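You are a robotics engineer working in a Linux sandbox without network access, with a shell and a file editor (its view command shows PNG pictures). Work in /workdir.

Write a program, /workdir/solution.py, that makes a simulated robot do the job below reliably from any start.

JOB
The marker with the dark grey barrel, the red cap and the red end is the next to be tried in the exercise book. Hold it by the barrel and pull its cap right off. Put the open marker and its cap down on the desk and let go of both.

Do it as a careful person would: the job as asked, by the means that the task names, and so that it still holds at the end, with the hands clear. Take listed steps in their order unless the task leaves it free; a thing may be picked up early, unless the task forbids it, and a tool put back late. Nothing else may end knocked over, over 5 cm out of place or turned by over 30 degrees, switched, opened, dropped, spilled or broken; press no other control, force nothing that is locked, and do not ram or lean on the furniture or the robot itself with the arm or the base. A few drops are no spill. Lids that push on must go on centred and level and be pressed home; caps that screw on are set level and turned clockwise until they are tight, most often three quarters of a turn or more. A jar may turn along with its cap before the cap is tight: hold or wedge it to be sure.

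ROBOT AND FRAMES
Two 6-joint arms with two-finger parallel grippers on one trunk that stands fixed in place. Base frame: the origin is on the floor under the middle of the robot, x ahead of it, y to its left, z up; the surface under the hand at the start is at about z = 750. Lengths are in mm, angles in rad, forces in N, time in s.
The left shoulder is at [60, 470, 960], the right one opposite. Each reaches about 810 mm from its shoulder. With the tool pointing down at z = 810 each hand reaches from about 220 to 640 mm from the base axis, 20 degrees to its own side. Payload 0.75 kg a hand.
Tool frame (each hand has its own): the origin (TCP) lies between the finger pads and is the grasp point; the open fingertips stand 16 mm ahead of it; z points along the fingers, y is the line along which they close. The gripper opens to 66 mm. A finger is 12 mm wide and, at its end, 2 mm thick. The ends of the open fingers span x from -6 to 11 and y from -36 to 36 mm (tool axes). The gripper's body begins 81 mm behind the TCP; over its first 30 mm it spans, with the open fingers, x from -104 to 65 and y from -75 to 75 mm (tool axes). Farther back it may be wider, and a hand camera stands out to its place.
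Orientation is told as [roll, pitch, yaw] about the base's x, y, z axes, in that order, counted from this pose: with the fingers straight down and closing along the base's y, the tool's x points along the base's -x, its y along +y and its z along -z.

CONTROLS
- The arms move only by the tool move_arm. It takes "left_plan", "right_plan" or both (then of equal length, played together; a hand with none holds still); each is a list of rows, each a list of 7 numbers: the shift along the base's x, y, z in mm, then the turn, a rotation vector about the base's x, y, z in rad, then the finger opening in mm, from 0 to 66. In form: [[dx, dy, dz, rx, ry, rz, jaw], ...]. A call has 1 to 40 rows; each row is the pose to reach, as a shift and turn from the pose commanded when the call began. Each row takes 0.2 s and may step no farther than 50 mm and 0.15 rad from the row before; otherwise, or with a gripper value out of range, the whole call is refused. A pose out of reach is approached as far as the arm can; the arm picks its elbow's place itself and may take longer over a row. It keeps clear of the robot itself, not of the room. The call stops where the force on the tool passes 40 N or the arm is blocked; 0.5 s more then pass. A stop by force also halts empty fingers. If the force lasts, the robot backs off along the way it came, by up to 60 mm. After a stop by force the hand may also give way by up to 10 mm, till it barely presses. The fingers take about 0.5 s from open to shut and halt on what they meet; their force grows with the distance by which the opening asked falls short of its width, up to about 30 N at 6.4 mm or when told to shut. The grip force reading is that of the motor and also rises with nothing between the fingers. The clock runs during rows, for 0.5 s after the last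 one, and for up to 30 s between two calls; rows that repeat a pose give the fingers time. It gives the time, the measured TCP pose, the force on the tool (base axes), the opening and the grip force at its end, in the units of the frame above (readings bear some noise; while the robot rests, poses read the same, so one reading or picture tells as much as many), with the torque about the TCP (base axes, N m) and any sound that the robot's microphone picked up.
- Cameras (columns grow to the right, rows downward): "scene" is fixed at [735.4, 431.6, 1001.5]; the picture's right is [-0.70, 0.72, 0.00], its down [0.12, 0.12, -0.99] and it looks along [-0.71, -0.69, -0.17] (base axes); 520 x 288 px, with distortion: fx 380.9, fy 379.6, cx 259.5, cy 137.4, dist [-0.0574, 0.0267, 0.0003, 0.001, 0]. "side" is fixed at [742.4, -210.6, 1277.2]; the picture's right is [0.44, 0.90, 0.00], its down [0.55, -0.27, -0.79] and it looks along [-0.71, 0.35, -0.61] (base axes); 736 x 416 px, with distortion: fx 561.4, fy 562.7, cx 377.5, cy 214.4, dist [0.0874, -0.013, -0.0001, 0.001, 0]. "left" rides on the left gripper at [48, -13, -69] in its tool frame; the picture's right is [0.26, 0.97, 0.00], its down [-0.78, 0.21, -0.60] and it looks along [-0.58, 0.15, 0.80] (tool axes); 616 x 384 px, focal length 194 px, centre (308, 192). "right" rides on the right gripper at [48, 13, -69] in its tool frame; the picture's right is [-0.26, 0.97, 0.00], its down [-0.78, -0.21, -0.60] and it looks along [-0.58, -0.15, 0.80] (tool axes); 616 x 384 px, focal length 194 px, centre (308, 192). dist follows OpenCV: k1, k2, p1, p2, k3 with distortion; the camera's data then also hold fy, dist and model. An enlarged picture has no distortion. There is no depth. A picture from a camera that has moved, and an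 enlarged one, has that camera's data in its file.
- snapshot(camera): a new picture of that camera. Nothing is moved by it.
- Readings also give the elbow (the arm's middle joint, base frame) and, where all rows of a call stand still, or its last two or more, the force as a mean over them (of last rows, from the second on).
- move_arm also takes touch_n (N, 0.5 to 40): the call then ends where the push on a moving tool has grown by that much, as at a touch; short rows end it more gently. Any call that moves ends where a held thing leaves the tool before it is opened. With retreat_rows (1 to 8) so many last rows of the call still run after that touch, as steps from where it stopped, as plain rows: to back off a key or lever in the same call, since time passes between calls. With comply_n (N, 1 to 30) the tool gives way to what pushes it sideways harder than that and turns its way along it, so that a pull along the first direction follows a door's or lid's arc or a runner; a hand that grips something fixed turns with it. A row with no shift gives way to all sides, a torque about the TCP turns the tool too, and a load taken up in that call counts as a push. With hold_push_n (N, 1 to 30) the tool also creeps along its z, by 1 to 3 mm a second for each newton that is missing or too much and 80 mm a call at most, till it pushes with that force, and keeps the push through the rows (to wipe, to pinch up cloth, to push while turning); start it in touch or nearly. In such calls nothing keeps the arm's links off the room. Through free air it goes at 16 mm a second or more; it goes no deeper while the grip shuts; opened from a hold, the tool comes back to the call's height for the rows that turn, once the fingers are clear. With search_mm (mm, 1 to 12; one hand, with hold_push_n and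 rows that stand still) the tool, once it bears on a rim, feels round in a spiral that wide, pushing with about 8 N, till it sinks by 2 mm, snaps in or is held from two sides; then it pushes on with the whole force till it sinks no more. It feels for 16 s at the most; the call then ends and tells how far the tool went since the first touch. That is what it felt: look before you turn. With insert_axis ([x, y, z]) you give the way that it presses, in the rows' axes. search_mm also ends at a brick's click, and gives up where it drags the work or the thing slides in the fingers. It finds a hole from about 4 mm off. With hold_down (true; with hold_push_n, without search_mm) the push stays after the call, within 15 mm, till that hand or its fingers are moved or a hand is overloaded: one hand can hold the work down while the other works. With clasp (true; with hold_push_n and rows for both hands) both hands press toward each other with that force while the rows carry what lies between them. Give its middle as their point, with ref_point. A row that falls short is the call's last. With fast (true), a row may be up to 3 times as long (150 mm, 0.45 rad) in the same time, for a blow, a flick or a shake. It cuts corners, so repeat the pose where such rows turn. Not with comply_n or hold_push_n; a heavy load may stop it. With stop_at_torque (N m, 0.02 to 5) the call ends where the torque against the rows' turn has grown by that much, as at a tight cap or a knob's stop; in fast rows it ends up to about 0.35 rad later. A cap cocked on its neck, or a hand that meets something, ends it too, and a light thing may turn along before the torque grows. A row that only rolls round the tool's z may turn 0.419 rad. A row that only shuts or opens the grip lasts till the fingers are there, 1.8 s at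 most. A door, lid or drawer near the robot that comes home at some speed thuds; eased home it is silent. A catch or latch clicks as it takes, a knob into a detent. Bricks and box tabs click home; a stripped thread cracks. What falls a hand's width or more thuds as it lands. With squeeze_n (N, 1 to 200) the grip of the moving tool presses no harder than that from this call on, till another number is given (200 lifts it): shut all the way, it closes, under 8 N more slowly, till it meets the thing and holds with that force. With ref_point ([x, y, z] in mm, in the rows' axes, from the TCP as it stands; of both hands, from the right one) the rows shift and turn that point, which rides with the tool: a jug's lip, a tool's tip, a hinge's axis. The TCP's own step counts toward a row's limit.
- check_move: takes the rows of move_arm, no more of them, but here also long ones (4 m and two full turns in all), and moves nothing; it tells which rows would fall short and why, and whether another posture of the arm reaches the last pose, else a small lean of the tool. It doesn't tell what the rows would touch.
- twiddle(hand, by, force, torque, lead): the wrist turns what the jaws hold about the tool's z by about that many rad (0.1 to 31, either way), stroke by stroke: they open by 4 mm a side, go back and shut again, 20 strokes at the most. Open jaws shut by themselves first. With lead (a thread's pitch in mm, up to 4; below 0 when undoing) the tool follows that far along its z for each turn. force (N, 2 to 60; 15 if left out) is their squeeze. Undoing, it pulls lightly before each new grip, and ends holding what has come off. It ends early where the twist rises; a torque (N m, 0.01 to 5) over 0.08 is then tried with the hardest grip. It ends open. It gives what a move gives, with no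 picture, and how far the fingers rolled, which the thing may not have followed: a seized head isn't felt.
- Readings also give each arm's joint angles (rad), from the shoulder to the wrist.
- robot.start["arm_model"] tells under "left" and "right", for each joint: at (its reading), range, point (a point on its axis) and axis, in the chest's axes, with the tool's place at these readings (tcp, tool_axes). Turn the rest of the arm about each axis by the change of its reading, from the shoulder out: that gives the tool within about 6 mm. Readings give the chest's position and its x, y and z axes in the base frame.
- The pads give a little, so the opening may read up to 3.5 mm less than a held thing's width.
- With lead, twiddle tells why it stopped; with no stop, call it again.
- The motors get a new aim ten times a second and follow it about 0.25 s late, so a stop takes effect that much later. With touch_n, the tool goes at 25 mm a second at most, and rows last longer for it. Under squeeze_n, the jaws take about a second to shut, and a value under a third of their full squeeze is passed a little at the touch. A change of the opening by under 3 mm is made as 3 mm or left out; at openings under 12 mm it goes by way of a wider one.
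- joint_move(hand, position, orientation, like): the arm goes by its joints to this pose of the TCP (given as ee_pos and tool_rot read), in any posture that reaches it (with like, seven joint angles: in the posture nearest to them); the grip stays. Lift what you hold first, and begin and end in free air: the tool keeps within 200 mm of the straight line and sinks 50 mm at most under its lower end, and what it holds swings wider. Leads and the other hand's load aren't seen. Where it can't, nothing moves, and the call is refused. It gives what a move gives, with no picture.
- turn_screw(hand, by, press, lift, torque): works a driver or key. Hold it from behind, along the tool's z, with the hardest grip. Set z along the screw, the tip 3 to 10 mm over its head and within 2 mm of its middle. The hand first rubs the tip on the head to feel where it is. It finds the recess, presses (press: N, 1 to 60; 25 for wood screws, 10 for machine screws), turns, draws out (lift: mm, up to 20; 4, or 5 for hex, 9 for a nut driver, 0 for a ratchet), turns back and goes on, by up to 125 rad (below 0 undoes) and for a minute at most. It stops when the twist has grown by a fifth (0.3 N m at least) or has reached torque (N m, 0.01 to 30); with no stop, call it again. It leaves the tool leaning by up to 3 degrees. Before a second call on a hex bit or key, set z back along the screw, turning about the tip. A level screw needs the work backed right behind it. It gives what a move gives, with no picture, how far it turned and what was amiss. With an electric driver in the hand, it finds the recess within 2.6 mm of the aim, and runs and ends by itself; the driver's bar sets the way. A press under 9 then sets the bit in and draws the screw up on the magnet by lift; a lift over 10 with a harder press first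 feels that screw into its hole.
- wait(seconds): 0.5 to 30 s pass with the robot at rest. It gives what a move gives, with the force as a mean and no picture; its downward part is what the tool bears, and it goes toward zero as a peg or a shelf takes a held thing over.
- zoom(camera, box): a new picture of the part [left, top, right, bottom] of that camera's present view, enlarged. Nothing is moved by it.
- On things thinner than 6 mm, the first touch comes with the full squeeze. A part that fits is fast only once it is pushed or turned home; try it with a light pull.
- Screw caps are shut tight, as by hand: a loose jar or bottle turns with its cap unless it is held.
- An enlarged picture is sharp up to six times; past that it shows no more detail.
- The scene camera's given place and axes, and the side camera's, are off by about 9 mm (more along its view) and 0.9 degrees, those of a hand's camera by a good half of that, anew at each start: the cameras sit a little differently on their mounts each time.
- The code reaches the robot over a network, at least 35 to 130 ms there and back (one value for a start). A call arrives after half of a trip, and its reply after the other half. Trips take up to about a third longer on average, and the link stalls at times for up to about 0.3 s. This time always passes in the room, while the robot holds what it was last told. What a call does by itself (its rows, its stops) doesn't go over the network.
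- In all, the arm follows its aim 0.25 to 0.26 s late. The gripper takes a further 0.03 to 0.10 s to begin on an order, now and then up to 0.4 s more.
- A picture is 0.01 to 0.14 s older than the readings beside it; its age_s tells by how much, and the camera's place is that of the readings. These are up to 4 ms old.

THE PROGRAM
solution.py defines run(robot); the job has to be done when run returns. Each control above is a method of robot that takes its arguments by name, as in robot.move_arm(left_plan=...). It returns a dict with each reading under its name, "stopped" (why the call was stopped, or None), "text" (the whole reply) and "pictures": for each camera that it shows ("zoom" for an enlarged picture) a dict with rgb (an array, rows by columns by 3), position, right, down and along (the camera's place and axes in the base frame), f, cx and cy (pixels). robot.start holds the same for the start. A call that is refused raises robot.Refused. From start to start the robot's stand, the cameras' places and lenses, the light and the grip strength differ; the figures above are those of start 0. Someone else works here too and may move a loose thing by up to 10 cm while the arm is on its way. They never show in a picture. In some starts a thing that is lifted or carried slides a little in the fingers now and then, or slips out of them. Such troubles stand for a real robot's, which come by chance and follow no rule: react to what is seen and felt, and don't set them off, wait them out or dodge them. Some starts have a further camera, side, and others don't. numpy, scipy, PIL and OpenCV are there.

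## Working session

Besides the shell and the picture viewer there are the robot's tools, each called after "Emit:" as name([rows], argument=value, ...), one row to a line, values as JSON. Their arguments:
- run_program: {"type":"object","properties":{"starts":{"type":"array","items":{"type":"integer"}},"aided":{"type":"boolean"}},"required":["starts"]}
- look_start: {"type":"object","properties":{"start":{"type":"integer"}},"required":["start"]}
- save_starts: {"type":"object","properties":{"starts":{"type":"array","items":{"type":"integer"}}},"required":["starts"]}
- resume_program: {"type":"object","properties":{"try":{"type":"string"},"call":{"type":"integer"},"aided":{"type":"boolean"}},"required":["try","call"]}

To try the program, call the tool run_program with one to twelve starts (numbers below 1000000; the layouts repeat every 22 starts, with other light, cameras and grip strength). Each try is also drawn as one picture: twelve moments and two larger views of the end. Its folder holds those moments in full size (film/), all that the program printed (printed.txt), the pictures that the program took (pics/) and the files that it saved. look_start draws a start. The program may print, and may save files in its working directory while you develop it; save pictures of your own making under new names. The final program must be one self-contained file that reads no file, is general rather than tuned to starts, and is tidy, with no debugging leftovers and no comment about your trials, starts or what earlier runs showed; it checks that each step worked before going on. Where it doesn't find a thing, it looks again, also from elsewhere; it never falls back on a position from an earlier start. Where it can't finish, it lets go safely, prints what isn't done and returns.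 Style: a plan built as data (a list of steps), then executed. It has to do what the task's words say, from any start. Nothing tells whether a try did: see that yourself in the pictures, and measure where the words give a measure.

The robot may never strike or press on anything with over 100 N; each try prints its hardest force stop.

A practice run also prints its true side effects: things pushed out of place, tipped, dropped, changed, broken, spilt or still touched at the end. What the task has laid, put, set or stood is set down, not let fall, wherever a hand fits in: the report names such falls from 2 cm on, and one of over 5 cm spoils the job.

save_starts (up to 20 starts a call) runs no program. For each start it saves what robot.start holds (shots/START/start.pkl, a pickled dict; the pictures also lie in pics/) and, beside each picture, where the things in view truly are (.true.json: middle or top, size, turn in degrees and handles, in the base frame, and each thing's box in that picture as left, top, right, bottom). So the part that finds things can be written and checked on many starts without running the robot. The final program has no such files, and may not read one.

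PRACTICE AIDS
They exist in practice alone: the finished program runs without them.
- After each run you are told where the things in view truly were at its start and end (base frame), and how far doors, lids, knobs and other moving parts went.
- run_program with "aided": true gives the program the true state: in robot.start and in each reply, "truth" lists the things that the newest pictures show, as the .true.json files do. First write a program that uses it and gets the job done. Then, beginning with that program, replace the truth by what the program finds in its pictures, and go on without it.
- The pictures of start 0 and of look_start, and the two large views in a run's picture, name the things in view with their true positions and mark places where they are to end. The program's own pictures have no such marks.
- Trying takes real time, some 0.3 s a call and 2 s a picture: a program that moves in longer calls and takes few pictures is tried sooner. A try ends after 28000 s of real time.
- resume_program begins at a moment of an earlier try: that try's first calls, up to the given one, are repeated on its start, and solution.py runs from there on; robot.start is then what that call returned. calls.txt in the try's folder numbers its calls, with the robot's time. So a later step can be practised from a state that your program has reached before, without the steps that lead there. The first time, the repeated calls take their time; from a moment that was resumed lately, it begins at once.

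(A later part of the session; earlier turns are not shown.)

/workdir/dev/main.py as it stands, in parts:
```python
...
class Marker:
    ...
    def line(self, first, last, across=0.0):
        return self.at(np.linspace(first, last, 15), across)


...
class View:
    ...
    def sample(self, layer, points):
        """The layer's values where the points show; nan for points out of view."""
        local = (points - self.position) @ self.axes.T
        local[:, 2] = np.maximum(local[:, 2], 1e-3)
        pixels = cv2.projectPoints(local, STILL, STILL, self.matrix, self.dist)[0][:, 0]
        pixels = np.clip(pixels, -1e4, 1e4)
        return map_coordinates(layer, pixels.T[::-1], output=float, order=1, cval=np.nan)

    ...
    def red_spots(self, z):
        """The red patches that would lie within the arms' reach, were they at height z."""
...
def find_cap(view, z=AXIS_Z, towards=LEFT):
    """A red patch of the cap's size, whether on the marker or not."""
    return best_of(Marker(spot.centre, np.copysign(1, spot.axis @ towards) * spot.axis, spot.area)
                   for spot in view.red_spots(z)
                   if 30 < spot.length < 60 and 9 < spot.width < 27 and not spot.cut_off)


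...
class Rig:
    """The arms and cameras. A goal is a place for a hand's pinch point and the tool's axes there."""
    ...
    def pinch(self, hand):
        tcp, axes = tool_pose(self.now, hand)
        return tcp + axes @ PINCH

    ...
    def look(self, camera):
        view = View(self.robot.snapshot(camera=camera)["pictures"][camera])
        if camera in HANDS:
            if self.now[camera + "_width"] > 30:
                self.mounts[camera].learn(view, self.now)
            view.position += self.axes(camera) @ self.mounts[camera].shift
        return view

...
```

```bash
cd /workdir && wc -l dev/main.py && cat dev/main.py
```

```text
742 dev/main.py
"""Uncap the red marker and lay the open marker and its cap on the desk.

One hand takes the barrel and the other the cap. The hands lean apart, so that they keep clear
of each other and each hand's camera looks down between its fingers. Places are measured with
the camera of the hand that goes there, and the height of the desk is felt.
Lengths are in mm, angles in rad, forces in N.
"""
from dataclasses import dataclass
from itertools import product

import cv2
import numpy as np
from scipy.ndimage import map_coordinates
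from scipy.spatial.transform import Rotation

HANDS = ("left", "right")
AHEAD, LEFT, UP = np.eye(3)
STILL = np.zeros(3)
INWARD = {"left": -LEFT, "right": LEFT}
AXIS_Z = 758.0  # height of the axis of a marker that lies on the desk

# Places on the capped marker, along its axis from the middle of the cap.
MOUTH_AT = -21.0
MIDDLE_AT = -50.0
BARREL_GRIP_AT = -76.0
END_AT = -113.0

# The gripper, in tool axes.
TOOL_DOWN = np.diag([-1.0, 1.0, -1.0])
PINCH = np.array([0.0, 0.0, 10.5])  # where the pads meet a marker that lies on the desk
TIP_X, TIP_Z = 6.0, 16.0  # the fingertip's corner that faces the hand's camera
TIP_WEDGES = {"left": ((97, 174), (28, 110)), "right": ((70, 150), (8, 83))}  # its edges in the picture, degrees

LEAN = np.radians(22)
WIDE_JAW, READY_JAW, SHUT_JAW = 66.0, 40.0, 0.0
HELD_WIDTHS = (9.0, 20.0)
HIGH, LOW, LIFT = 110.0, 27.0, 12.0  # heights of the pinch point over the marker's axis
APART = 70.0  # how far the cap is drawn from its seat
CONTACT_PUSH = 10.0  # more than the joints' friction shows while a hand sinks through free air
STIFFNESS = 1.5  # the push on the desk for each mm that the command lies under it
PULL_LIMIT = 32.0
LOOKOUTS = ((360.0, 90.0, 190.0), (340.0, 260.0, 190.0), (430.0, 150.0, 230.0))  # x, y to each side, height
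ATTEMPTS = 6


class Trouble(Exception):
    """A step did not have the result that it should."""


# ---------------------------------------------------------------- geometry

def norm(vector):
    return float(np.linalg.norm(vector))


def unit(vector):
    return vector / norm(vector)


def level(vector):
    return np.array([vector[0], vector[1], 0.0])


def turned(vector, angle):
    return Rotation.from_rotvec(angle * UP).apply(vector)


def leaning(facing):
    """Tool axes that close across a level direction, with the fingers down and pointing along it."""
    x = np.cos(LEAN) * facing + np.sin(LEAN) * UP
    z = np.sin(LEAN) * facing - np.cos(LEAN) * UP
    return np.column_stack([x, np.cross(z, x), z])


def tool_pose(reading, hand):
    turn = Rotation.from_euler("xyz", reading[hand + "_tool_rot"]).as_matrix()
    return np.array(reading[hand + "_ee_pos"], float), turn @ TOOL_DOWN


@dataclass
class Marker:
    """How a marker lies: the middle of its cap (or of the cap's seat) and the way from its end to there."""
    cap: np.ndarray
    axis: np.ndarray
    score: float = 1.0

    @property
    def side(self):
        """The level way across the marker that leads away from the robot."""
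        return np.copysign(1, self.axis @ LEFT) * np.cross(self.axis, UP)

    def at(self, along, across=0.0):
        return self.cap + np.multiply.outer(along, self.axis) + across * self.side

    def line(self, first, last, across=0.0):
        return self.at(np.linspace(first, last, 15), across)


# ---------------------------------------------------------------- seeing

@dataclass
class Spot:
    """A red patch of a picture, laid onto a level plane."""
    points: np.ndarray
    centre: np.ndarray
    axis: np.ndarray
    length: float
    width: float
    area: float
    cut_off: bool

    def near_end(self, axis):
        """The middle of the edge that is met first on the way along axis."""
        along = self.points @ axis
        first = np.percentile(along, 1)
        middle = self.points[along < first + 18].mean(axis=0)
        return middle + (first - middle @ axis) * axis


class View:
    """A picture with its camera, sorted by colour into red, desk wood and the rest."""

    def __init__(self, picture):
        self.rgb = np.asarray(picture["rgb"])
        self.position = np.array(picture["position"], float)
        self.axes = np.array([picture[key] for key in ("right", "down", "along")], float)
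        self.matrix = np.array([[picture["f"], 0.0, picture["cx"]],
                                [0.0, picture.get("fy", picture["f"]), picture["cy"]],
                                [0.0, 0.0, 1.0]])
        self.dist = np.asarray(picture.get("dist", np.zeros(5)), float)
        smooth = cv2.GaussianBlur(self.rgb.astype(np.float32) / 255, (0, 0), 0.6)
        hue, saturation, self.value = cv2.split(cv2.cvtColor(smooth, cv2.COLOR_RGB2HSV))
        hue = (hue + 180) % 360 - 180
        self.red = ((np.abs(hue) < 17) & (saturation > 0.42) & (self.value > 0.16)).astype(np.uint8)
        self.wood = ((hue > 20) & (hue < 62) & (saturation > 0.2)).astype(np.uint8)
        self.grey = 1 - self.red - self.wood

    def sample(self, layer, points):
        """The layer's values where the points show; nan for points out of view."""
        local = (points - self.position) @ self.axes.T
        local[:, 2] = np.maximum(local[:, 2], 1e-3)
        pixels = cv2.projectPoints(local, STILL, STILL, self.matrix, self.dist)[0][:, 0]
        pixels = np.clip(pixels, -1e4, 1e4)
        return map_coordinates(layer, pixels.T[::-1], output=float, order=1, cval=np.nan)

    def mean(self, layer, *lines):
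        """The layer's mean over lines of points; 0 where most of them are out of view."""
        values = self.sample(layer, np.vstack(lines))
        return 0.0 if np.isnan(values).mean() > 0.5 else float(np.nanmean(values))

    def red_spots(self, z):
        """The red patches that would lie within the arms' reach, were they at height z."""
        count, labels, stats, _ = cv2.connectedComponentsWithStats(self.red)
        rows, columns = labels.shape
        spots = []
        for label in range(1, count):
            x, y, w, h, size = stats[label]
            if size < 4:
                continue
            pixels = np.argwhere(labels[y:y + h, x:x + w] == label)[:, None, ::-1] + (x, y)
            flat = cv2.undistortPoints(pixels.astype(float), self.matrix, self.dist)[:, 0]
            rays = np.column_stack([flat, np.ones(size)]) @ self.axes
            if rays[:, 2].max() > -0.08:
                continue
            depth = (z - self.position[2]) / rays[:, 2]
            points = self.position + rays * depth[:, None]
            centre = np.average(points, axis=0, weights=depth ** 3)
            if not (120 < centre[0] < 660 and abs(centre[1]) < 500):
                continue
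            spread, axes = np.linalg.eigh(np.cov(points[:, :2].T, aweights=depth ** 3))
            width, length = np.sqrt(12 * np.maximum(spread, 0))
            area = np.sum(depth ** 2 / np.linalg.norm(rays, axis=1)) / self.matrix[0, 0] ** 2
            cut_off = x == 0 or y == 0 or x + w == columns or y + h == rows
            spots.append(Spot(points, centre, level(axes[:, 1]), length, width, area, cut_off))
        return spots


def best_of(found):
    return max(found, key=lambda marker: marker.score, default=None)


def find_capped(view, z=AXIS_Z):
    """A long and a short red patch with a dark grey barrel between them; its length gives its distance."""
    spots = view.red_spots(z)
    caps = [spot for spot in spots if (130 if spot.cut_off else 200) < spot.area < 1300]
    ends = [spot for spot in spots if 25 < spot.area < 300 and not spot.cut_off]
    found = []
    for cap, end in product(caps, ends):
        if end.area > (0.9 if cap.cut_off else 0.65) * cap.area:
            continue
        mark, mark_at = (cap.near_end(unit(cap.centre - end.centre)), MOUTH_AT) if cap.cut_off else (cap.centre, 0.0)
        scale = norm(mark - end.centre) / (mark_at - END_AT)
        if not 0.72 < scale < 1.35:
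            continue
        axis = unit(mark - end.centre)
        marker = Marker(view.position + (mark - view.position) / scale - mark_at * axis, axis)
        on_cap = marker.line(-14, 0 if cap.cut_off else 14)
        dark = (view.value < 0.75 * view.mean(view.value, on_cap)).astype(np.uint8)
        marker.score = min(view.mean(view.red, on_cap), view.mean(view.grey, marker.line(-98, -30)),
                           view.mean(dark, marker.line(-85, -48)) + 0.3)
        if marker.score > 0.7:
            found.append(marker)
    return best_of(found)


def find_barrel(view, z=AXIS_Z):
    """The red end with the grey barrel that runs from it over the desk, whether capped or not."""
    found = []
    for end in view.red_spots(z):
        if end.cut_off or not 60 < end.area < 300:
            continue
        axes = np.array([turned(AHEAD, angle) for angle in np.radians(np.arange(0, 360, 3))])
        trials = [Marker(end.centre - END_AT * axis, axis) for axis in axes]
        scores = np.array([view.mean(view.grey, m.line(-100, -45, -3), m.line(-100, -45, 3))
                           * view.mean(view.wood, m.line(-100, -45, -13), m.line(-100, -45, 13)) for m in trials])
        if scores.max() > 0.5:
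            axis = unit(axes[scores > 0.9 * scores.max()].sum(axis=0))
            found.append(Marker(end.centre - END_AT * axis, axis, scores.max()))
    return best_of(found)


def find_cap(view, z=AXIS_Z, towards=LEFT):
    """A red patch of the cap's size, whether on the marker or not."""
    return best_of(Marker(spot.centre, np.copysign(1, spot.axis @ towards) * spot.axis, spot.area)
                   for spot in view.red_spots(z)
                   if 30 < spot.length < 60 and 9 < spot.width < 27 and not spot.cut_off)


def find_loose_cap(view):
    """The cap with nothing but the desk round it."""
    cap = find_cap(view)
    if cap is None:
        return None
    around = ([cap.line(-36, -29)], [cap.line(29, 36)], [cap.line(-20, 20, -19), cap.line(-20, 20, 19)])
    return cap if min(view.mean(view.wood, *lines) for lines in around) > 0.7 else None


def find_open_marker(view):
    """The barrel on the desk with its grey neck bare."""
    barrel = find_barrel(view)
    if barrel is None:
        return None
    neck = barrel.line(-18, -6)
    return barrel if view.mean(1 - view.red, neck) > 0.8 else None


def bare_share(views, marker):
    """How much of the strip that the job needs, were the marker to lie so, is seen to be bare desk."""
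    points = np.vstack([marker.line(END_AT - APART / 2, APART / 2 + 25, across) for across in (-30, -20, 20, 35, 50)])
    points[:, 2] = AXIS_Z - 8
    return float(np.any([view.sample(view.wood, points) > 0.5 for view in views], axis=0).mean())


def wedge_kernels(first, second, radius=10):
    """Averaging kernels for the inside of a wedge between two angles and for three sectors round it."""
    y, x = np.mgrid[-radius:radius + 1, -radius:radius + 1]
    disc = (np.hypot(x, y) <= radius) / (np.hypot(x, y) + 2)
    angle = (np.degrees(np.arctan2(y, x)) - second) % 360
    gap = 360 - (second - first)
    sectors = ((gap + 6, 354), (8, gap / 3), (gap / 3, 2 * gap / 3), (2 * gap / 3, gap - 8))
    kernels = [disc * ((angle > low) & (angle <= high)) for low, high in sectors]
    return [(kernel / kernel.sum()).astype(np.float32) for kernel in kernels]


class Mount:
    """How far a hand's camera sits off its given place, told by where the fingertips show in its pictures."""

    def __init__(self, hand):
        self.hand = hand
        ticks = np.arange(-26.0, 26.5)
        self.shifts = np.stack(np.meshgrid(ticks, ticks, ticks), axis=-1).reshape(-1, 3)
        self.votes = np.zeros((2, len(self.shifts)))
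        self.shift = STILL

    def learn(self, view, reading):
        tcp, axes = tool_pose(reading, self.hand)
        brightness = np.log(view.rgb[..., 0].astype(np.float32) + 12)
        for votes, side, wedge in zip(self.votes, (-1, 1), TIP_WEDGES[self.hand]):
            inside, *around = [cv2.filter2D(brightness, -1, kernel) for kernel in wedge_kernels(*wedge)]
            corner = np.array([TIP_X, side * reading[self.hand + "_width"] / 2, TIP_Z])
            pixels = (tcp + (corner - self.shifts) @ axes.T - view.position) @ view.axes.T @ view.matrix.T
            contrast = map_coordinates(np.min(around, axis=0) - inside, (pixels[:, 1::-1] / pixels[:, 2:]).T, order=1)
            votes += np.clip(contrast, 0, 1.2)
        total = self.votes.mean(axis=0) + self.votes.min(axis=0)
        self.shift = self.shifts[total >= 0.97 * total.max()].mean(axis=0)


# ---------------------------------------------------------------- moving

class Rig:
    """The arms and cameras. A goal is a place for a hand's pinch point and the tool's axes there."""

    def __init__(self, robot):
        self.robot = robot
        self.now = robot.start
        self.cameras = list(robot.start["pictures"])
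        self.jaw = {hand: WIDE_JAW for hand in HANDS}
        self.mounts = {hand: Mount(hand) for hand in HANDS}
        self.sounds = ""

    def axes(self, hand):
        return tool_pose(self.now, hand)[1]

    def pinch(self, hand):
        tcp, axes = tool_pose(self.now, hand)
        return tcp + axes @ PINCH

    def force(self, hand):
        return np.array(self.now[hand + "_wrist_force"], float)

    def holds(self, hand):
        return self.jaw[hand] == SHUT_JAW and HELD_WIDTHS[0] < self.now[hand + "_width"] < HELD_WIDTHS[1]

    def check_holding(self, hands):
        for hand in hands:
            if not self.holds(hand):
                raise Trouble(f"the {hand} hand does not hold its part")

    def look(self, camera):
        view = View(self.robot.snapshot(camera=camera)["pictures"][camera])
        if camera in HANDS:
            if self.now[camera + "_width"] > 30:
                self.mounts[camera].learn(view, self.now)
            view.position += self.axes(camera) @ self.mounts[camera].shift
        return view

    def way_to(self, hand, point, axes):
        """The shift and the turn from the measured pose to a goal."""
        tcp, present = tool_pose(self.now, hand)
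        return point - axes @ PINCH - tcp, Rotation.from_matrix(axes @ present.T).as_rotvec()

    def row(self, hand, shift, turn):
        return [float(value) for value in (*shift, *turn, self.jaw[hand])]

    def can_reach(self, routes):
        plans = {hand + "_plan": [self.row(hand, *self.way_to(hand, *goal)) for goal in goals]
                 for hand, goals in routes.items()}
        return "fall short" not in self.robot.check_move(**plans)["text"]

    def move(self, ways, stride=35.0, rest=0):
        """Shift and turn the hands together along straight lines."""
        count = max(max(norm(shift) / stride, norm(turn) / 0.13) for shift, turn in ways.values())
        count = int(np.clip(np.ceil(count), 1, 40 - rest))
        parts = [(index + 1) / count for index in range(count)] + [1.0] * rest
        self.now = self.robot.move_arm(**{hand + "_plan": [self.row(hand, part * shift, part * turn) for part in parts]
< truncated lines 348-384 >
... if max(lacking.values()) < 7:
                break
            self.shift({hand: 0.7 * lack * UP for hand, lack in lacking.items()})
        self.check_holding(heights)

    def rise(self, hands, height):
        """Bring hands that are lower straight up to a height over the marker's axis."""
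        self.go({hand: (level(self.pinch(hand)) + (AXIS_Z + height) * UP, self.axes(hand))
                 for hand in hands if self.pinch(hand)[2] < AXIS_Z + height}, within=12, stride=20)

    def set_jaws(self, hands, opening):
        self.jaw.update({hand: opening for hand in hands})
        if hands:
            self.shift({hand: STILL for hand in hands}, rest=2)

    def touch_down(self, goals):
        """Sink over the goals in short steps till each hand stalls on the desk, then take the push off."""
        sinking = dict(goals)
        free_pushes = {hand: [] for hand in goals}
        for _ in range(60):
            before = {hand: self.pinch(hand)[2] for hand in sinking}
            ways = {hand: self.way_to(hand, *goal) for hand, goal in sinking.items()}
            self.move({hand: (0.7 * level(shift) - 4 * UP, 0.5 * turn) for hand, (shift, turn) in ways.items()})
            for hand, height in before.items():
                sunk, push = height - self.pinch(hand)[2], self.force(hand)[2]
                if sunk > 2.0:
                    free_pushes[hand].append(push)
                elif sunk < 1.3 and push > max(CONTACT_PUSH, np.median(free_pushes[hand] or [7.0]) + 4.5):
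                    del sinking[hand]
            if not sinking:
                self.shift({hand: np.clip((self.force(hand)[2] - 2) / STIFFNESS, 5, 12) * UP for hand in goals})
                return
            if min(before.values()) < AXIS_Z - 35:
                break
        raise Trouble("the desk was not felt")

    def let_go(self):
        """Set down whatever is held, open the fingers and raise both hands."""
        holding = [hand for hand in HANDS if self.holds(hand)]
        self.set_jaws([hand for hand in HANDS if hand not in holding and self.jaw[hand] == SHUT_JAW], READY_JAW)
        if holding:
            self.touch_down({hand: (self.pinch(hand), self.axes(hand)) for hand in holding})
            self.set_jaws(holding, READY_JAW)
        self.rise(HANDS, HIGH + 15)


# ---------------------------------------------------------------- steps

class Job:
    def __init__(self, robot):
        self.rig = Rig(robot)
        self.views = []
        self.marker = None
        self.holder = self.puller = None
        self.home = None
        self.grips = {}
        self.slid = 0.0

    @property
    def unseated(self):
        """Whether the cap has been heard to leave its seat."""
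        return "pop" in self.rig.sounds

    def find(self, view):
        """The marker in a view. An unseated cap may lie anywhere along the neck, so then only the barrel counts."""
        return find_barrel(view) if self.unseated else find_capped(view)

    def sightings(self, view, known):
        """What each part tells of how the marker lies, the surest first."""
        z = known.cap[2]
        if self.unseated:
            return [find_barrel(view, z)]
        return [find_capped(view, z), find_barrel(view, z), find_cap(view, AXIS_Z, known.axis)]

    def outward(self, hand):
        return self.marker.axis if hand == self.puller else -self.marker.axis

    def gained(self):
        """How far the hands have drawn apart since they took hold."""
        return sum((self.rig.pinch(hand) - point) @ self.outward(hand) for hand, (point, _) in self.grips.items())


def look_round(job):
    """Yield the views of all cameras from where the hands are, then from one lookout after another."""
    rig = job.rig
    for lookout in (None, *LOOKOUTS):
        if lookout:
            x, y, height = lookout
            rig.jaw.update({hand: WIDE_JAW for hand in HANDS})
            rig.go({hand: (x * AHEAD - y * inward + (AXIS_Z + height) * UP, leaning(inward))
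                    for hand, inward in INWARD.items()}, within=20)
        job.views = [rig.look(camera) for camera in rig.cameras]
        yield job.views


def find_marker(job):
    """Take the place that most cameras agree on."""
    for views in look_round(job):
        found = [marker for marker in map(job.find, views) if marker]
        if found:
            group = max(([m for m in found if norm(m.cap - first.cap) < 70 and m.axis @ first.axis > 0.8]
                         for first in found), key=len)
            cap = level(np.median([m.cap for m in group], axis=0)) + AXIS_Z * UP
            job.marker = Marker(cap, unit(np.median([m.axis for m in group], axis=0)))
            return
    raise Trouble("the marker is not in sight")


def easy_facing(hand, marker):
    """The way for a hand to face: along the marker if that lies across the robot's front, else straight inward."""
    agreement = marker.axis @ INWARD[hand]
    return np.sign(agreement) * marker.axis if abs(agreement) > 0.97 else INWARD[hand]


def hover(job):
    """Bring both hands over the marker and see that it still lies there."""
    rig = job.rig
    for _ in range(4):
        marker = job.marker
        job.holder, job.puller = ("right", "left") if marker.axis @ LEFT > 0 else ("left", "right")
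        facing = easy_facing(job.holder, marker)
        over = marker.at(MIDDLE_AT) + HIGH * UP
        over[0] = np.clip(over[0], 270, 480)
        rig.go({job.holder: (over - 30 * facing, leaning(facing)),
                job.puller: (over + 115 * facing, leaning(-facing))}, within=10)
        views = [rig.look(job.holder), rig.look(job.puller)]
        job.views += views
        seen = job.find(views[0]) or job.find(views[1])
        if seen is None:
            find_marker(job)
            continue
        job.marker = seen
        if norm(level(seen.cap - marker.cap)) < 35 and seen.axis @ INWARD[job.holder] > -0.2:
            return
    raise Trouble("the marker is not seen from close by")


def grasp(rig, hand, marker, along, turn, sightings, leeway):
    """Come down over a place on the marker, checking by sight on the way, and shut the fingers on it.

    The hand faces the way of the marker's axis, turned by turn. Returns how the marker lay.
    """
    def look_again(known):
        for seen in filter(None, sightings(rig.look(hand), known)):
            if norm(level(seen.at(along) - known.at(along))) < 45 and seen.axis @ known.axis > 0.9:
                return seen
        raise Trouble("the marker is no longer where it was")

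    def goal(height):
        return marker.at(along) + height * UP, leaning(turned(marker.axis, turn))

    marker = look_again(marker)
    rig.jaw[hand] = READY_JAW
    for _ in range(3):
        rig.go({hand: goal(LOW)})
        marker = look_again(marker)
        shift, twist = rig.way_to(hand, *goal(LOW))
        if norm(level(shift)) > 6 or abs(twist[2]) > 0.07:
            continue
        rig.touch_down({hand: goal(0)})
        miss = look_again(marker).at(along) - rig.pinch(hand)
        if abs(miss @ marker.axis) < leeway and abs(miss @ marker.side) < 9:
            rig.set_jaws([hand], SHUT_JAW)
            rig.check_holding([hand])
            return marker
        rig.rise([hand], LOW + 10)
    raise Trouble("the fingers did not get round the marker")


def suits_both_hands(job):
    """Whether both hands reach their grips, with some play, and can draw apart from there."""
    marker = job.marker
    routes = {}
    for hand, along, facing in ((job.holder, BARREL_GRIP_AT, marker.axis), (job.puller, 0.0, -marker.axis)):
        grip = marker.at(along)
        routes[hand] = [(grip - 8 * AHEAD, leaning(turned(facing, play))) for play in (-0.08, 0.08)]
        routes[hand].append((grip - APART / 2 * facing + 35 * AHEAD, leaning(facing)))
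    return abs(marker.axis @ LEFT) > 0.8 and job.rig.can_reach(routes)


def find_bare_place(job):
    """The middle of a bare strip of desk in front of the robot, near the marker."""
    places = [np.array([x, y, AXIS_Z]) for x, y in product(range(290, 400, 15), range(-120, 121, 30))]
    return max(places, key=lambda place: bare_share(job.views, Marker(place - MIDDLE_AT * LEFT, LEFT))
               - norm(place - job.marker.at(MIDDLE_AT)) / 2000)


def carry_marker(job, place):
    """Pick the marker up with one hand and lay it across the robot's front."""
    rig, marker = job.rig, job.marker
    middle = marker.at(MIDDLE_AT)
    choices = [(hand, flip + skew, skew) for hand, flip, skew in product(HANDS, (0, np.pi), (0, -0.3, 0.3, -0.6, 0.6))]
    choices.sort(key=lambda choice: (abs(choice[2]), -turned(marker.axis, choice[1]) @ INWARD[choice[0]]))
    parked = None
    for hand, turn, _ in choices:
        other = "left" if hand == "right" else "right"
        if other != parked:
            parked = other
            rig.go({h: (np.array([350.0, middle[1], AXIS_Z + HIGH + 30]) - (300 if h == other else 40) * INWARD[h],
                        leaning(INWARD[h])) for h in HANDS}, within=20)
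        axes = leaning(turned(marker.axis, turn))
        if rig.can_reach({hand: [(middle + HIGH * UP, axes), (middle - 8 * AHEAD, axes)]}):
            break
    else:
        raise Trouble("the marker lies out of reach")
    rig.go({hand: (middle + HIGH * UP, axes)}, within=10)
    grasp(rig, hand, marker, MIDDLE_AT, turn, job.sightings, leeway=15)
    height = rig.pinch(hand)[2] + LIFT
    rig.lift({hand: height})
    rig.carry({hand: (level(place) + height * UP, leaning(easy_facing(hand, marker)))})
    rig.let_go()


def arrange(job):
    """Leave the marker where it is if that is a fit place for the job; else lay it in one."""
    if job.unseated or (suits_both_hands(job) and bare_share(job.views, job.marker) > 0.9):
        return
    job.home = None
    carry_marker(job, find_bare_place(job))
    find_marker(job)
    hover(job)
    if not suits_both_hands(job):
        raise Trouble("the marker does not lie where both hands reach it")


def grip_barrel(job):
    job.marker = grasp(job.rig, job.holder, job.marker, BARREL_GRIP_AT, 0.0, job.sightings, leeway=12)
    if job.home is None:
        job.home = job.marker.at(MIDDLE_AT)


def grip_cap(job):
    def sightings(view, known):
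        return [find_cap(view, AXIS_Z, known.axis)]

    expected = Marker(job.marker.at(20.0 if job.unseated else 0.0), job.marker.axis)
    grasp(job.rig, job.puller, expected, 0.0, np.pi, sightings, leeway=8)
    job.rig.check_holding(HANDS)
    job.grips = {hand: (job.rig.pinch(hand), job.rig.axes(hand)) for hand in HANDS}


def lift_marker(job):
    """Raise the marker just clear of the desk with both hands."""
    job.rig.lift({hand: point[2] + LIFT for hand, (point, _) in job.grips.items()})


def pull_cap(job):
    """Draw the hands apart in short steps till the cap gives; note how far the parts slid in the fingers.

    Both hands also drift away from the robot, and the hand that reads less pull takes the longer
    step. Both keep the joints' friction from adding to the pull, so that the arms stay under
    their force limit.
    """
    rig = job.rig
    job.slid = drawn = 0.0
    for _ in range(24):
        if job.unseated or job.gained() > APART:
            return
        job.slid = np.clip(job.gained(), 0, 35)
        pulls = {hand: -rig.force(hand) @ job.outward(hand) for hand in HANDS}
        mean = np.mean(list(pulls.values()))
        step = 2.0 if mean < PULL_LIMIT else 0.0
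        steps = {hand: step + np.clip(0.25 * (mean - pulls[hand]), -2.5, 2.5) for hand in HANDS}
        rig.shift({hand: steps[hand] * job.outward(hand) + 3 * job.marker.side for hand in HANDS})
        drawn += step
        rig.check_holding(HANDS)
    if not job.unseated:
        rig.shift({hand: (job.gained() / 2 - drawn) * job.outward(hand) for hand in HANDS}, stride=5)
        raise Trouble("the cap did not give")


def draw_clear(job):
    """Take the cap well away from the tip and see that nothing sticks in it."""
    rig = job.rig
    lacking = APART + job.slid - job.gained()
    rig.shift({hand: lacking / 2 * job.outward(hand) + 5 * UP for hand in HANDS}, stride=5)
    rig.check_holding(HANDS)
    view = rig.look(job.puller)
    cap = find_cap(view, rig.pinch(job.puller)[2], job.marker.axis)
    if cap is None or view.mean(view.grey, cap.line(-36, -27)) > 0.5 > view.mean(view.grey, cap.line(-36, -27, 14)):
        raise Trouble("the cap is not seen clear of the marker")


def put_down(job):
    """Set both parts on the desk, either side of where the marker was first taken, and open the fingers."""
    rig = job.rig
    back = level(job.home - job.marker.at(MIDDLE_AT))
    goals = {hand: (point + back + (APART + job.slid) / 2 * job.outward(hand) + LIFT * UP, axes)
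             for hand, (point, axes) in job.grips.items()}
    rig.carry(goals)
    rig.touch_down(goals)
    rig.set_jaws(HANDS, READY_JAW)


def withdraw(job):
    job.rig.rise(HANDS, HIGH + 15)


def parts_lie_apart(job):
    """Whether the open marker and its cap are both seen lying on the desk."""
    marker_seen = cap_seen = False
    for views in look_round(job):
        if any(map(find_capped, views)):
            return False
        marker_seen = marker_seen or any(map(find_open_marker, views))
        cap_seen = cap_seen or any(map(find_loose_cap, views))
        if marker_seen and cap_seen:
            return True
    return False


def inspect(job):
    if not parts_lie_apart(job):
        raise Trouble("the open marker and its cap are not both seen on the desk")


PLAN = [
    ("find the marker", find_marker),
    ("bring the hands over it", hover),
    ("see that both hands can work on it", arrange),
    ("grip the barrel", grip_barrel),
    ("grip the cap", grip_cap),
    ("lift the marker", lift_marker),
    ("pull the cap off", pull_cap),
    ("draw the cap clear", draw_clear),
    ("put both parts down", put_down),
    ("raise the hands", withdraw),
    ("see that both parts lie on the desk", inspect),
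]


def execute(job):
    """Run the plan; return the names of the steps that are not done."""
    for index, (name, step) in enumerate(PLAN):
        try:
            step(job)
        except (Trouble, job.rig.robot.Refused) as trouble:
            print(f"Could not {name}: {trouble}.")
            return [name for name, _ in PLAN[index:]]
    return []


def recover(job):
    """Let go safely; return whether the job is done all the same."""
    for _ in range(2):
        try:
            job.rig.let_go()
            return job.unseated and parts_lie_apart(job)
        except (Trouble, job.rig.robot.Refused) as trouble:
            print(f"Could not let go and look: {trouble}.")
    return False


def run(robot):
    job = Job(robot)
    for _ in range(ATTEMPTS):
        undone = execute(job)
        if not undone or recover(job):
            print("Done: the open marker and its cap lie on the desk.")
            return
    print("Not done: " + "; ".join(undone) + ".")
```

```bash
cd /workdir && cat dev/wrap.py && cat dev/last.py && ls && ls tries 2>/dev/null | tail -20
```

```text
_run = run
def run(robot):
    import pickle, traceback
    np.set_printoptions(precision=1, suppress=True, linewidth=200)
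    log = []
    lines = []
    import builtins
    def out(*a):
        lines.append(" ".join(map(str, a)))
    globals()["print"] = out
    def tagged(name, fn):
        def g(job):
            out("##", name)
            if "_hook" in globals(): _hook(name, job)
            return fn(job)
        return g
    PLAN[:] = [(n, tagged(n, f)) for n, f in PLAN]
    class Spy:
        Refused = robot.Refused
        start = robot.start
        def __getattr__(self, name):
            def f(**kw):
                r = getattr(robot, name)(**kw)
                log.append((name, kw, r))
                n = len(log)
                if name in ("move_arm", "joint_move", "wait"):
                    s = f"{n} t{r['time']}"
                    for h in HANDS:
                        if h + "_plan" in kw or name != "move_arm":
                            row = kw.get(h + "_plan", [[0] * 7])[-1]
                            s += f" |{h[0]} d{np.array(row[:3])} p{np.array(r[h+'_ee_pos'])} F{np.array(r[h+'_wrist_force']).round().astype(int)} w{r[h+'_width']}/{r[h+'_grip_force']:.0f}"
                    if r["stopped"]: s += " STOP " + r["stopped"]
                    if "sound" in r["text"] or "heard" in r["text"]: s += " SOUND " + str([l for l in r["text"].split("\n") if "sound" in l or "heard" in l])
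                    out(s)
                elif name != "check_move":
                    out(n, name, kw, [(t["centre"], t.get("tilt")) for t in r.get("truth", []) if t["name"].startswith("red perm")])
                return r
            return f
    try:
        spy = Spy()
        if "_before" in globals(): _before(spy)
        _run(spy)
    except Exception:
        out(traceback.format_exc())
        builtins.print(lines[-1][-80:])
    pickle.dump((robot.start, log), open("log.pkl", "wb"))
    open("log.txt", "w").write("\n".join(lines) + "\n")
    builtins.print("\n".join([l[:150] for l in lines if l.startswith(("!", "Done", "Not", "Could"))][-6:]))
import sys,pickle,cv2,numpy as np
# last.py run idx... -> montage of the snapshots at those calls
s,L=pickle.load(open(f'runs/{sys.argv[1]}/log.pkl','rb'))
ims=[]
for i in map(int,sys.argv[2:]):
    n,kw,r=L[i-1]
    im=cv2.resize(np.array(r['pictures'][kw['camera']]['rgb'])[...,::-1],(616,384));cv2.putText(im,str(i),(4,14),0,.5,(0,255,255),1);ims.append(im)
if len(ims)%2: ims.append(ims[0]*0)
cv2.imwrite('/tmp/a.png',np.vstack([np.hstack(ims[i:i+2]) for i in range(0,len(ims),2)]))
dev
pics
runs
shots
solution.py
start0
```

```bash
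cd /workdir && sed -n 344,388p dev/main.py && cat runs/023_start28/log.txt | cut -c1-260 | tail -70
```

```text
        parts = [(index + 1) / count for index in range(count)] + [1.0] * rest
        self.now = self.robot.move_arm(**{hand + "_plan": [self.row(hand, part * shift, part * turn) for part in parts]
                                          for hand, (shift, turn) in ways.items()})
        self.sounds += str(self.now.get("heard", ""))
        if self.now["stopped"]:
            raise Trouble(self.now["stopped"])

    def shift(self, shifts, **options):
        self.move({hand: (shift, STILL) for hand, shift in shifts.items()}, **options)

    def go(self, goals, within=3.0, stride=35.0):
        """Go to the goals, and make up for what the soft joints fall short."""
        for _ in range(3):
            ways = {hand: self.way_to(hand, *goal) for hand, goal in goals.items()}
            ways = {hand: way for hand, way in ways.items() if norm(way[0]) > within or norm(way[1]) > 0.03}
            if not ways:
                return
            self.move(ways, stride)
        if any(norm(self.pinch(hand) - point) > 25 for hand, (point, _) in goals.items()):
            raise Trouble("a hand fell short of its goal")

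    def carry(self, goals):
        """Go to the goals in short legs, which keeps what is held close over the desk."""
        for _ in range(40):
            ways = {hand: self.way_to(hand, *goal) for hand, goal in goals.items()}
            legs = max(max(norm(level(shift)) / 12, norm(turn) / 0.1) for shift, turn in ways.values())
            if legs < 0.5:
                return
            part = min(1 / legs, 0.8)
            self.move({hand: (part * level(shift) + 0.5 * shift[2] * UP, part * turn)
                       for hand, (shift, turn) in ways.items()}, stride=8)
            self.check_holding(goals)
        raise Trouble("a hand did not get to its goal")

    def lift(self, heights):
        """Raise the pinch points to about these heights, by steps that do not overshoot."""
        for _ in range(8):
            lacking = {hand: max(z - self.pinch(hand)[2], 0) for hand, z in heights.items()}
            if max(lacking.values()) < 7:
                break
            self.shift({hand: 0.7 * lack * UP for hand, lack in lacking.items()})
        self.check_holding(heights)

    def rise(self, hands, height):
        """Bring hands that are lower straight up to a height over the marker's axis."""
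16 t10.1 |r d[ 1.2  0.8 -4. ] p[381.4   5.3 776.1] F[ -8 -12   4] w40.0/0
17 t10.9 |r d[-0.2  0.4 -4. ] p[381.7   7.2 773.8] F[-3 -4  6] w40.0/0
18 t11.8 |r d[-0.4 -1.  -4. ] p[382.4   8.3 772.5] F[2 4 5] w40.0/0
19 t12.6 |r d[-0.9 -1.7 -4. ] p[381.5   6.8 769.2] F[3 4 6] w40.0/0
20 t13.3 |r d[-0.2 -0.7 -4. ] p[380.7   5.4 764.3] F[-2 -4  6] w39.9/0
21 t14.1 |r d[ 0.3  0.3 -4. ] p[380.9   5.4 764.2] F[-11 -15  10] w40.3/1
22 t14.9 |r d[ 0.2  0.3 -4. ] p[381.2   5.4 764.1] F[-12 -18  16] w40.7/1
23 t15.7 |r d[0.  0.  9.5] p[380.8   5.2 764.1] F[-12 -14   5] w39.9/0
24 snapshot {'camera': 'right'} [([388.0, 33.0, 758.0], 90), ([395.0, 88.0, 759.0], 90)]
25 t17.3 |r d[0. 0. 0.] p[380.1   5.5 763.7] F[-4 -6  7] w13.7/20
## grip the cap
26 snapshot {'camera': 'left'} [([387.0, 33.0, 758.0], 90), ([395.0, 88.0, 759.0], 90)]
27 t18.7 |l d[-22.  -46.5 -86.7] p[387.  108.9 794.2] F[-10  11   4] w40.0/0
28 t19.5 |l d[ 3.7 -4.1  0.5] p[391.6 103.4 793.5] F[-12  11   4] w40.0/0
29 snapshot {'camera': 'left'} [([387.0, 33.0, 758.0], 90), ([395.0, 88.0, 759.0], 90)]
30 t20.7 |l d[ 0.5 -6.   1.2] p[393.4  97.4 794.8] F[-13  10   4] w40.0/0
31 snapshot {'camera': 'left'} [([387.0, 33.0, 758.0], 90), ([395.0, 88.0, 759.0], 90)]
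32 t21.7 |l d[-0.1  0.4 -4. ] p[392.8  97.3 792.9] F[-6  8  6] w40.0/0
33 t22.6 |l d[ 0.3  0.4 -4. ] p[392.3  97.4 787.2] F[-8  8  6] w40.0/0
34 t23.4 |l d[ 0.7  0.4 -4. ] p[393.5  97.  784.4] F[-5  6  5] w40.0/0
35 t24.2 |l d[-0.2  0.7 -4. ] p[394.6  96.1 782.7] F[-2  1  5] w40.0/0
36 t25.0 |l d[-1.   1.3 -4. ] p[395.1  95.8 778.9] F[ 3 -3  5] w40.0/0
37 t25.8 |l d[-1.3  1.5 -4. ] p[393.8  97.1 775.1] F[ 3 -2  6] w40.0/0
38 t26.6 |l d[-0.4  0.6 -4. ] p[392.8  97.6 771.3] F[ 3 -3  5] w40.0/0
39 t27.4 |l d[ 0.3  0.2 -4. ] p[392.9  98.4 768.1] F[ 3 -4  6] w40.0/0
40 t28.1 |l d[ 0.2 -0.3 -4. ] p[392.   99.2 762.7] F[-6  3  7] w40.2/0
41 t28.9 |l d[ 0.9 -0.9 -4. ] p[392.6  99.2 762.5] F[-15  14  14] w41.0/2
42 t29.7 |l d[0.  0.  7.9] p[392.3  99.3 762.3] F[-5  4  4] w40.6/1
43 snapshot {'camera': 'left'} [([387.0, 34.0, 758.0], 90), ([395.0, 89.0, 759.0], 90)]
44 t31.3 |l d[0. 0. 0.] p[392.9 100.  762.5] F[-10   7   3] w14.6/20
## lift the marker
45 t32.1 |l d[0.  0.  8.4] p[391.  100.3 762.7] F[ 0 -2 -4] w14.6/20 |r d[0.  0.  8.4] p[378.7   6.2 763.7] F[-2 -1 -2] w13.7/21
46 t32.9 |l d[0.  0.  8.3] p[386.7 100.5 762.8] F[  4  -7 -10] w14.6/19 |r d[0.  0.  8.5] p[374.7   5.8 764. ] F[ 3  7 -6] w13.7/20
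47 t33.7 |l d[0.  0.  8.2] p[386.3 100.6 770.2] F[  7 -10 -11] w14.6/20 |r d[0.  0.  8.4] p[374.3   5.7 771.1] F[ 6 10 -7] w13.7/20
## pull the cap off
48 t34.6 |l d[3.3 1.7 0. ] p[386.3 100.6 771.2] F[  1  -7 -10] w14.6/20 |r d[ 2.6 -2.3 -0. ] p[374.3   5.9 771.9] F[ 4 13 -7] w13.7/20
49 t35.4 |l d[3.5 2.2 0. ] p[388.6  99.7 773.5] F[-6 -5 -8] w14.6/20 |r d[ 2.7 -1.7 -0. ] p[376.6   5.1 774.4] F[-2  4 -5] w13.7/20
50 t36.2 |l d[3.3 1.2 0. ] p[392.   98.8 776.5] F[-7 -4 -5] w14.6/20 |r d[ 2.6 -2.8 -0. ] p[379.6   3.8 776.6] F[ 4 13 -6] w13.7/20
51 t37.0 |l d[3.5 2.4 0. ] p[393.6  98.3 778. ] F[-9 -7 -5] w14.6/20 |r d[ 2.8 -1.5 -0. ] p[381.1   3.5 777.9] F[ 4 15 -5] w13.7/20
52 t38.3 |l d[3.5 2.4 0. ] p[406.  110.7 778.7] F[-10   6  -2] w15.7/0 |r d[ 2.8 -1.6 -0. ] p[390.4  -5.9 777.1] F[ 1  2 -3] w13.7/20
53 t39.1 |l d[3.4 2.2 0. ] p[407.4 109.7 780.2] F[-12   4   0] w14.7/20 |r d[ 2.7 -1.8 -0. ] p[391.6  -6.2 777.4] F[-2  1 -3] w13.7/20
54 t39.9 |l d[3.4 1.7 0. ] p[409.2 109.3 781.7] F[-13   3  -2] w14.7/20 |r d[ 2.6 -2.2 -0. ] p[393.3  -7.2 777.7] F[ 2  6 -2] w13.7/20
55 t40.7 |l d[3.5 2.3 0. ] p[410.4 109.2 782.9] F[-12   1  -1] w14.7/20 |r d[ 2.8 -1.6 -0. ] p[394.4  -7.1 778.3] F[-3  2 -3] w13.7/20
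56 t41.5 |l d[3.3 1.5 0. ] p[413.6 108.2 785.8] F[-14   1   1] w14.7/20 |r d[ 2.6 -2.4 -0. ] p[397.4  -8.2 779.3] F[-3  4 -2] w13.7/20
57 t42.3 |l d[3.3 1.7 0. ] p[415.5 107.6 787.8] F[-16   1   2] w14.7/20 |r d[ 2.6 -2.3 -0. ] p[399.4  -8.8 780.3] F[ 1  9 -4] w13.7/20
58 t43.1 |l d[3.5 2.3 0. ] p[417.3 106.8 788.5] F[-16  -2   2] w14.7/20 |r d[ 2.7 -1.7 -0. ] p[400.8  -9.5 780.8] F[ 0 10 -5] w13.7/20
59 t44.0 |l d[3.4 2.  0. ] p[420.2 106.  790.6] F[-17  -3   3] w14.7/21 |r d[ 2.7 -1.9 -0. ] p[403.9  -9.9 782.5] F[-4  7 -4] w13.7/20
60 t44.7 |l d[3.3 1.5 0. ] p[435.3 122.1 788.8] F[-12   8   4] w14.7/20 |r d[ 2.6 -2.5 -0. ] p[413.3 -19.9 782.1] F[1 2 0] w13.7/20 SOUND ['heard: pop']
## draw the cap clear
61 t46.3 |l d[ 3.8 21.2  5. ] p[439.  145.8 780.5] F[12 -8 -5] w14.7/20 |r d[ -3.8 -21.2   5. ] p[405.7 -44.2 773. ] F[15 16 -8] w13.7/20
62 snapshot {'camera': 'left'} [([412.0, -17.0, 768.0], 88), ([438.0, 113.0, 772.0], 85)]
Could not draw the cap clear: the cap is not seen clear of the marker.
63 t47.2 |l d[ 0.  0. -4.] p[438.5 146.3 780.2] F[12 -8 -3] w14.7/20 |r d[ 0.  0. -4.] p[406.4 -43.9 773. ] F[13 13 -5] w13.7/20
64 t48.0 |l d[ 0.3 -0.3 -4. ] p[439.6 145.7 780.2] F[ 3 -2  0] w14.7/20 |r d[-0.5 -0.2 -4. ] p[407.2 -42.8 773.3] F[10 11 -4] w13.7/20
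65 t48.8 |l d[-0.4  0.1 -4. ] p[440.9 144.6 780.4] F[1 0 3] w14.7/20 |r d[-1. -1. -4.] p[407.6 -43.4 772.9] F[ 6  7 -2] w13.7/20
66 t49.7 |l d[-1.3  0.8 -4. ] p[442.1 144.9 779.8] F[-5  3  4] w14.7/20 |r d[-1.3 -0.6 -4. ] p[406.8 -42.7 773.1] F[4 5 1] w13.7/20
67 t50.5 |l d[-2.2  0.6 -4. ] p[440.6 145.9 776.7] F[0 0 5] w14.7/20 |r d[-0.8 -1.  -4. ] p[407.4 -44.1 772.6] F[-3 -2  4] w13.7/20
68 t51.2 |l d[-1.1 -0.1 -4. ] p[439.3 146.8 771.8] F[0 1 5] w14.7/20 |r d[-1.2 -0.1 -4. ] p[406.6 -44.1 771.6] F[0 0 5] w13.7/20
69 t52.0 |l d[-0.2 -0.7 -4. ] p[438.3 146.3 769. ] F[0 2 7] w14.7/20 |r d[-0.6 -0.1 -4. ] p[405.9 -45.2 766.3] F[-4 -5  5] w13.7/20
70 t52.8 |l d[ 0.5 -0.3 -4. ] p[438.5 146.  765.6] F[-4  4  8] w14.7/20 |r d[-0.1  0.7 -4. ] p[405.4 -45.1 764.8] F[-8 -9  8] w13.7/20
71 t53.6 |l d[ 0.3 -0.1 -4. ] p[439.3 144.7 765.4] F[-14   9  13] w14.7/21 |r d[ 0.2  0.6 -4. ] p[405.7 -44.5 763.6] F[-11 -14  12] w13.7/20
72 t54.4 |l d[0.  0.  7.2] p[438.8 144.7 765.4] F[-3  1  4] w14.7/21 |r d[0. 0. 7.] p[405.7 -44.4 763.6] F[-6 -7  3] w13.7/20
73 t56.2 |l d[0. 0. 0.] p[437.7 146.  764.7] F[-8  5  4] w39.6/0 |r d[0. 0. 0.] p[401.9 -43.9 764.1] F[-7 -8  3] w39.6/0
74 t58.2 |l d[  0.    0.  128.1] p[433.8 147.5 872. ] F[ 0  1 -9] w39.6/0 |r d[  0.    0.  128.8] p[402.5 -45.6 868.2] F[-2 -1 -9] w39.6/0
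75 t59.1 |l d[ 3.9 -1.5 20.8] p[438.  145.3 891.5] F[ 0  0 -8] w39.6/0 |r d[-0.6  1.7 24.7] p[405.  -42.9 895.1] F[ 4  4 -8] w39.6/0
76 snapshot {'camera': 'scene'} [([411.0, -17.0, 757.0], 90), ([423.0, 114.0, 758.0], 90)]
77 snapshot {'camera': 'right'} [([411.0, -17.0, 757.0], 90), ([423.0, 114.0, 758.0], 90)]
78 snapshot {'camera': 'left'} [([411.0, -17.0, 757.0], 90), ([423.0, 114.0, 758.0], 90)]
79 snapshot {'camera': 'side'} [([411.0, -17.0, 757.0], 90), ([423.0, 114.0, 758.0], 90)]
Done: the open marker and its cap lie on the desk.
```

```bash
cd /workdir && python dev/last.py 023_start28 62 78
```

```text
(no output)
```

View /tmp/a.png

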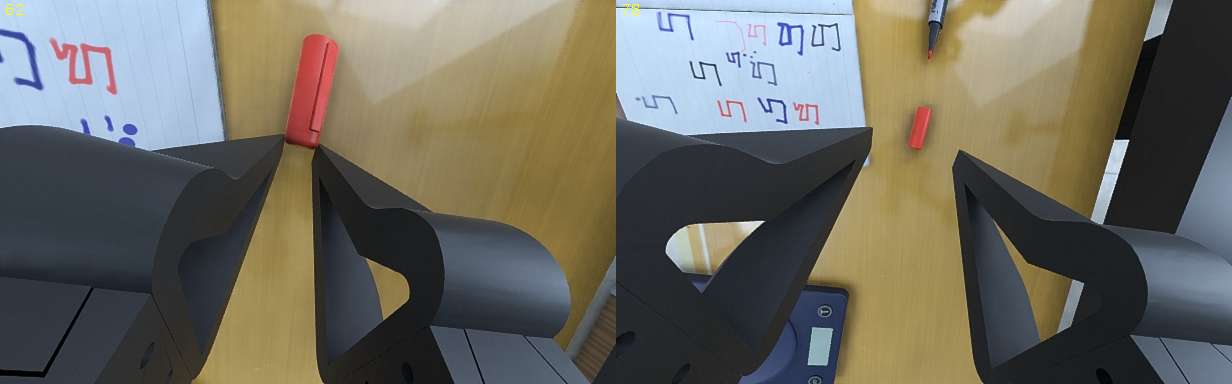

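```bash
cd /workdir && cat > /tmp/t.py <<'E'
import sys,pickle,numpy as np
sys.path.insert(0,'dev')
import main as M
s,L=pickle.load(open('runs/023_start28/log.pkl','rb'))
class R: start=s
rig=M.Rig(R)
for i,(n,kw,r) in enumerate(L[:62]):
    if n in('move_arm',): rig.now=r
    if n=='snapshot':
        class RR:
            def snapshot(self,camera): return r
        rig.robot=RR()
        v=rig.look(kw['camera'])
print(rig.mounts['left'].shift, rig.pinch('left'), v.position)
for z in (rig.pinch('left')[2], rig.pinch('left')[2]+5):
  for sp in v.red_spots(z):
    if sp.area>50: print(z, sp.centre, sp.length, sp.width, sp.area, sp.cut_off)
E
python /tmp/t.py
```

```text
[-9.33333333  7.          1.        ] [437.92536663 142.11890597 770.72530257] [444.00746725 133.3876095  858.03737541]
770.7253025711618 [432.77511804 117.23528647 770.72530257] 41.23610184839023 14.82505286942387 597.0311911598567 False
775.7253025711618 [433.41834806 118.16026296 775.72530257] 38.87468145666561 13.97608362681779 530.6100854386044 False
```

```bash
cd /workdir && cat >> /tmp/t.py <<'E'
cap=M.find_cap(v, rig.pinch('left')[2], M.LEFT)
print(cap)
for ac in (0,14,-14):
    print(ac, v.sample(v.grey, cap.line(-36,-27,ac)).round(1))
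import cv2
cv2.imwrite('/tmp/a.png', np.hstack([v.rgb[...,::-1], np.dstack([v.grey*255, v.wood*255, v.red*255]).astype(np.uint8)]))
E
python /tmp/t.py
```

```text
[-9.33333333  7.          1.        ] [437.92536663 142.11890597 770.72530257] [444.00746725 133.3876095  858.03737541]
770.7253025711618 [432.77511804 117.23528647 770.72530257] 41.23610184839023 14.82505286942387 597.0311911598567 False
775.7253025711618 [433.41834806 118.16026296 775.72530257] 38.87468145666561 13.97608362681779 530.6100854386044 False
Marker(cap=array([432.77511804, 117.23528647, 770.72530257]), axis=array([0.19985405, 0.97982568, 0.        ]), score=np.float64(597.0311911598567))
0 [nan nan nan nan nan 1.  1.  1.  1.  1.  0.2 0.  0.  0.  0. ]
14 [nan nan nan nan nan nan nan nan nan nan nan nan  0.  0.  0.]
-14 [1. 1. 1. 1. 1. 1. 1. 1. 1. 1. 1. 1. 1. 1. 1.]
```

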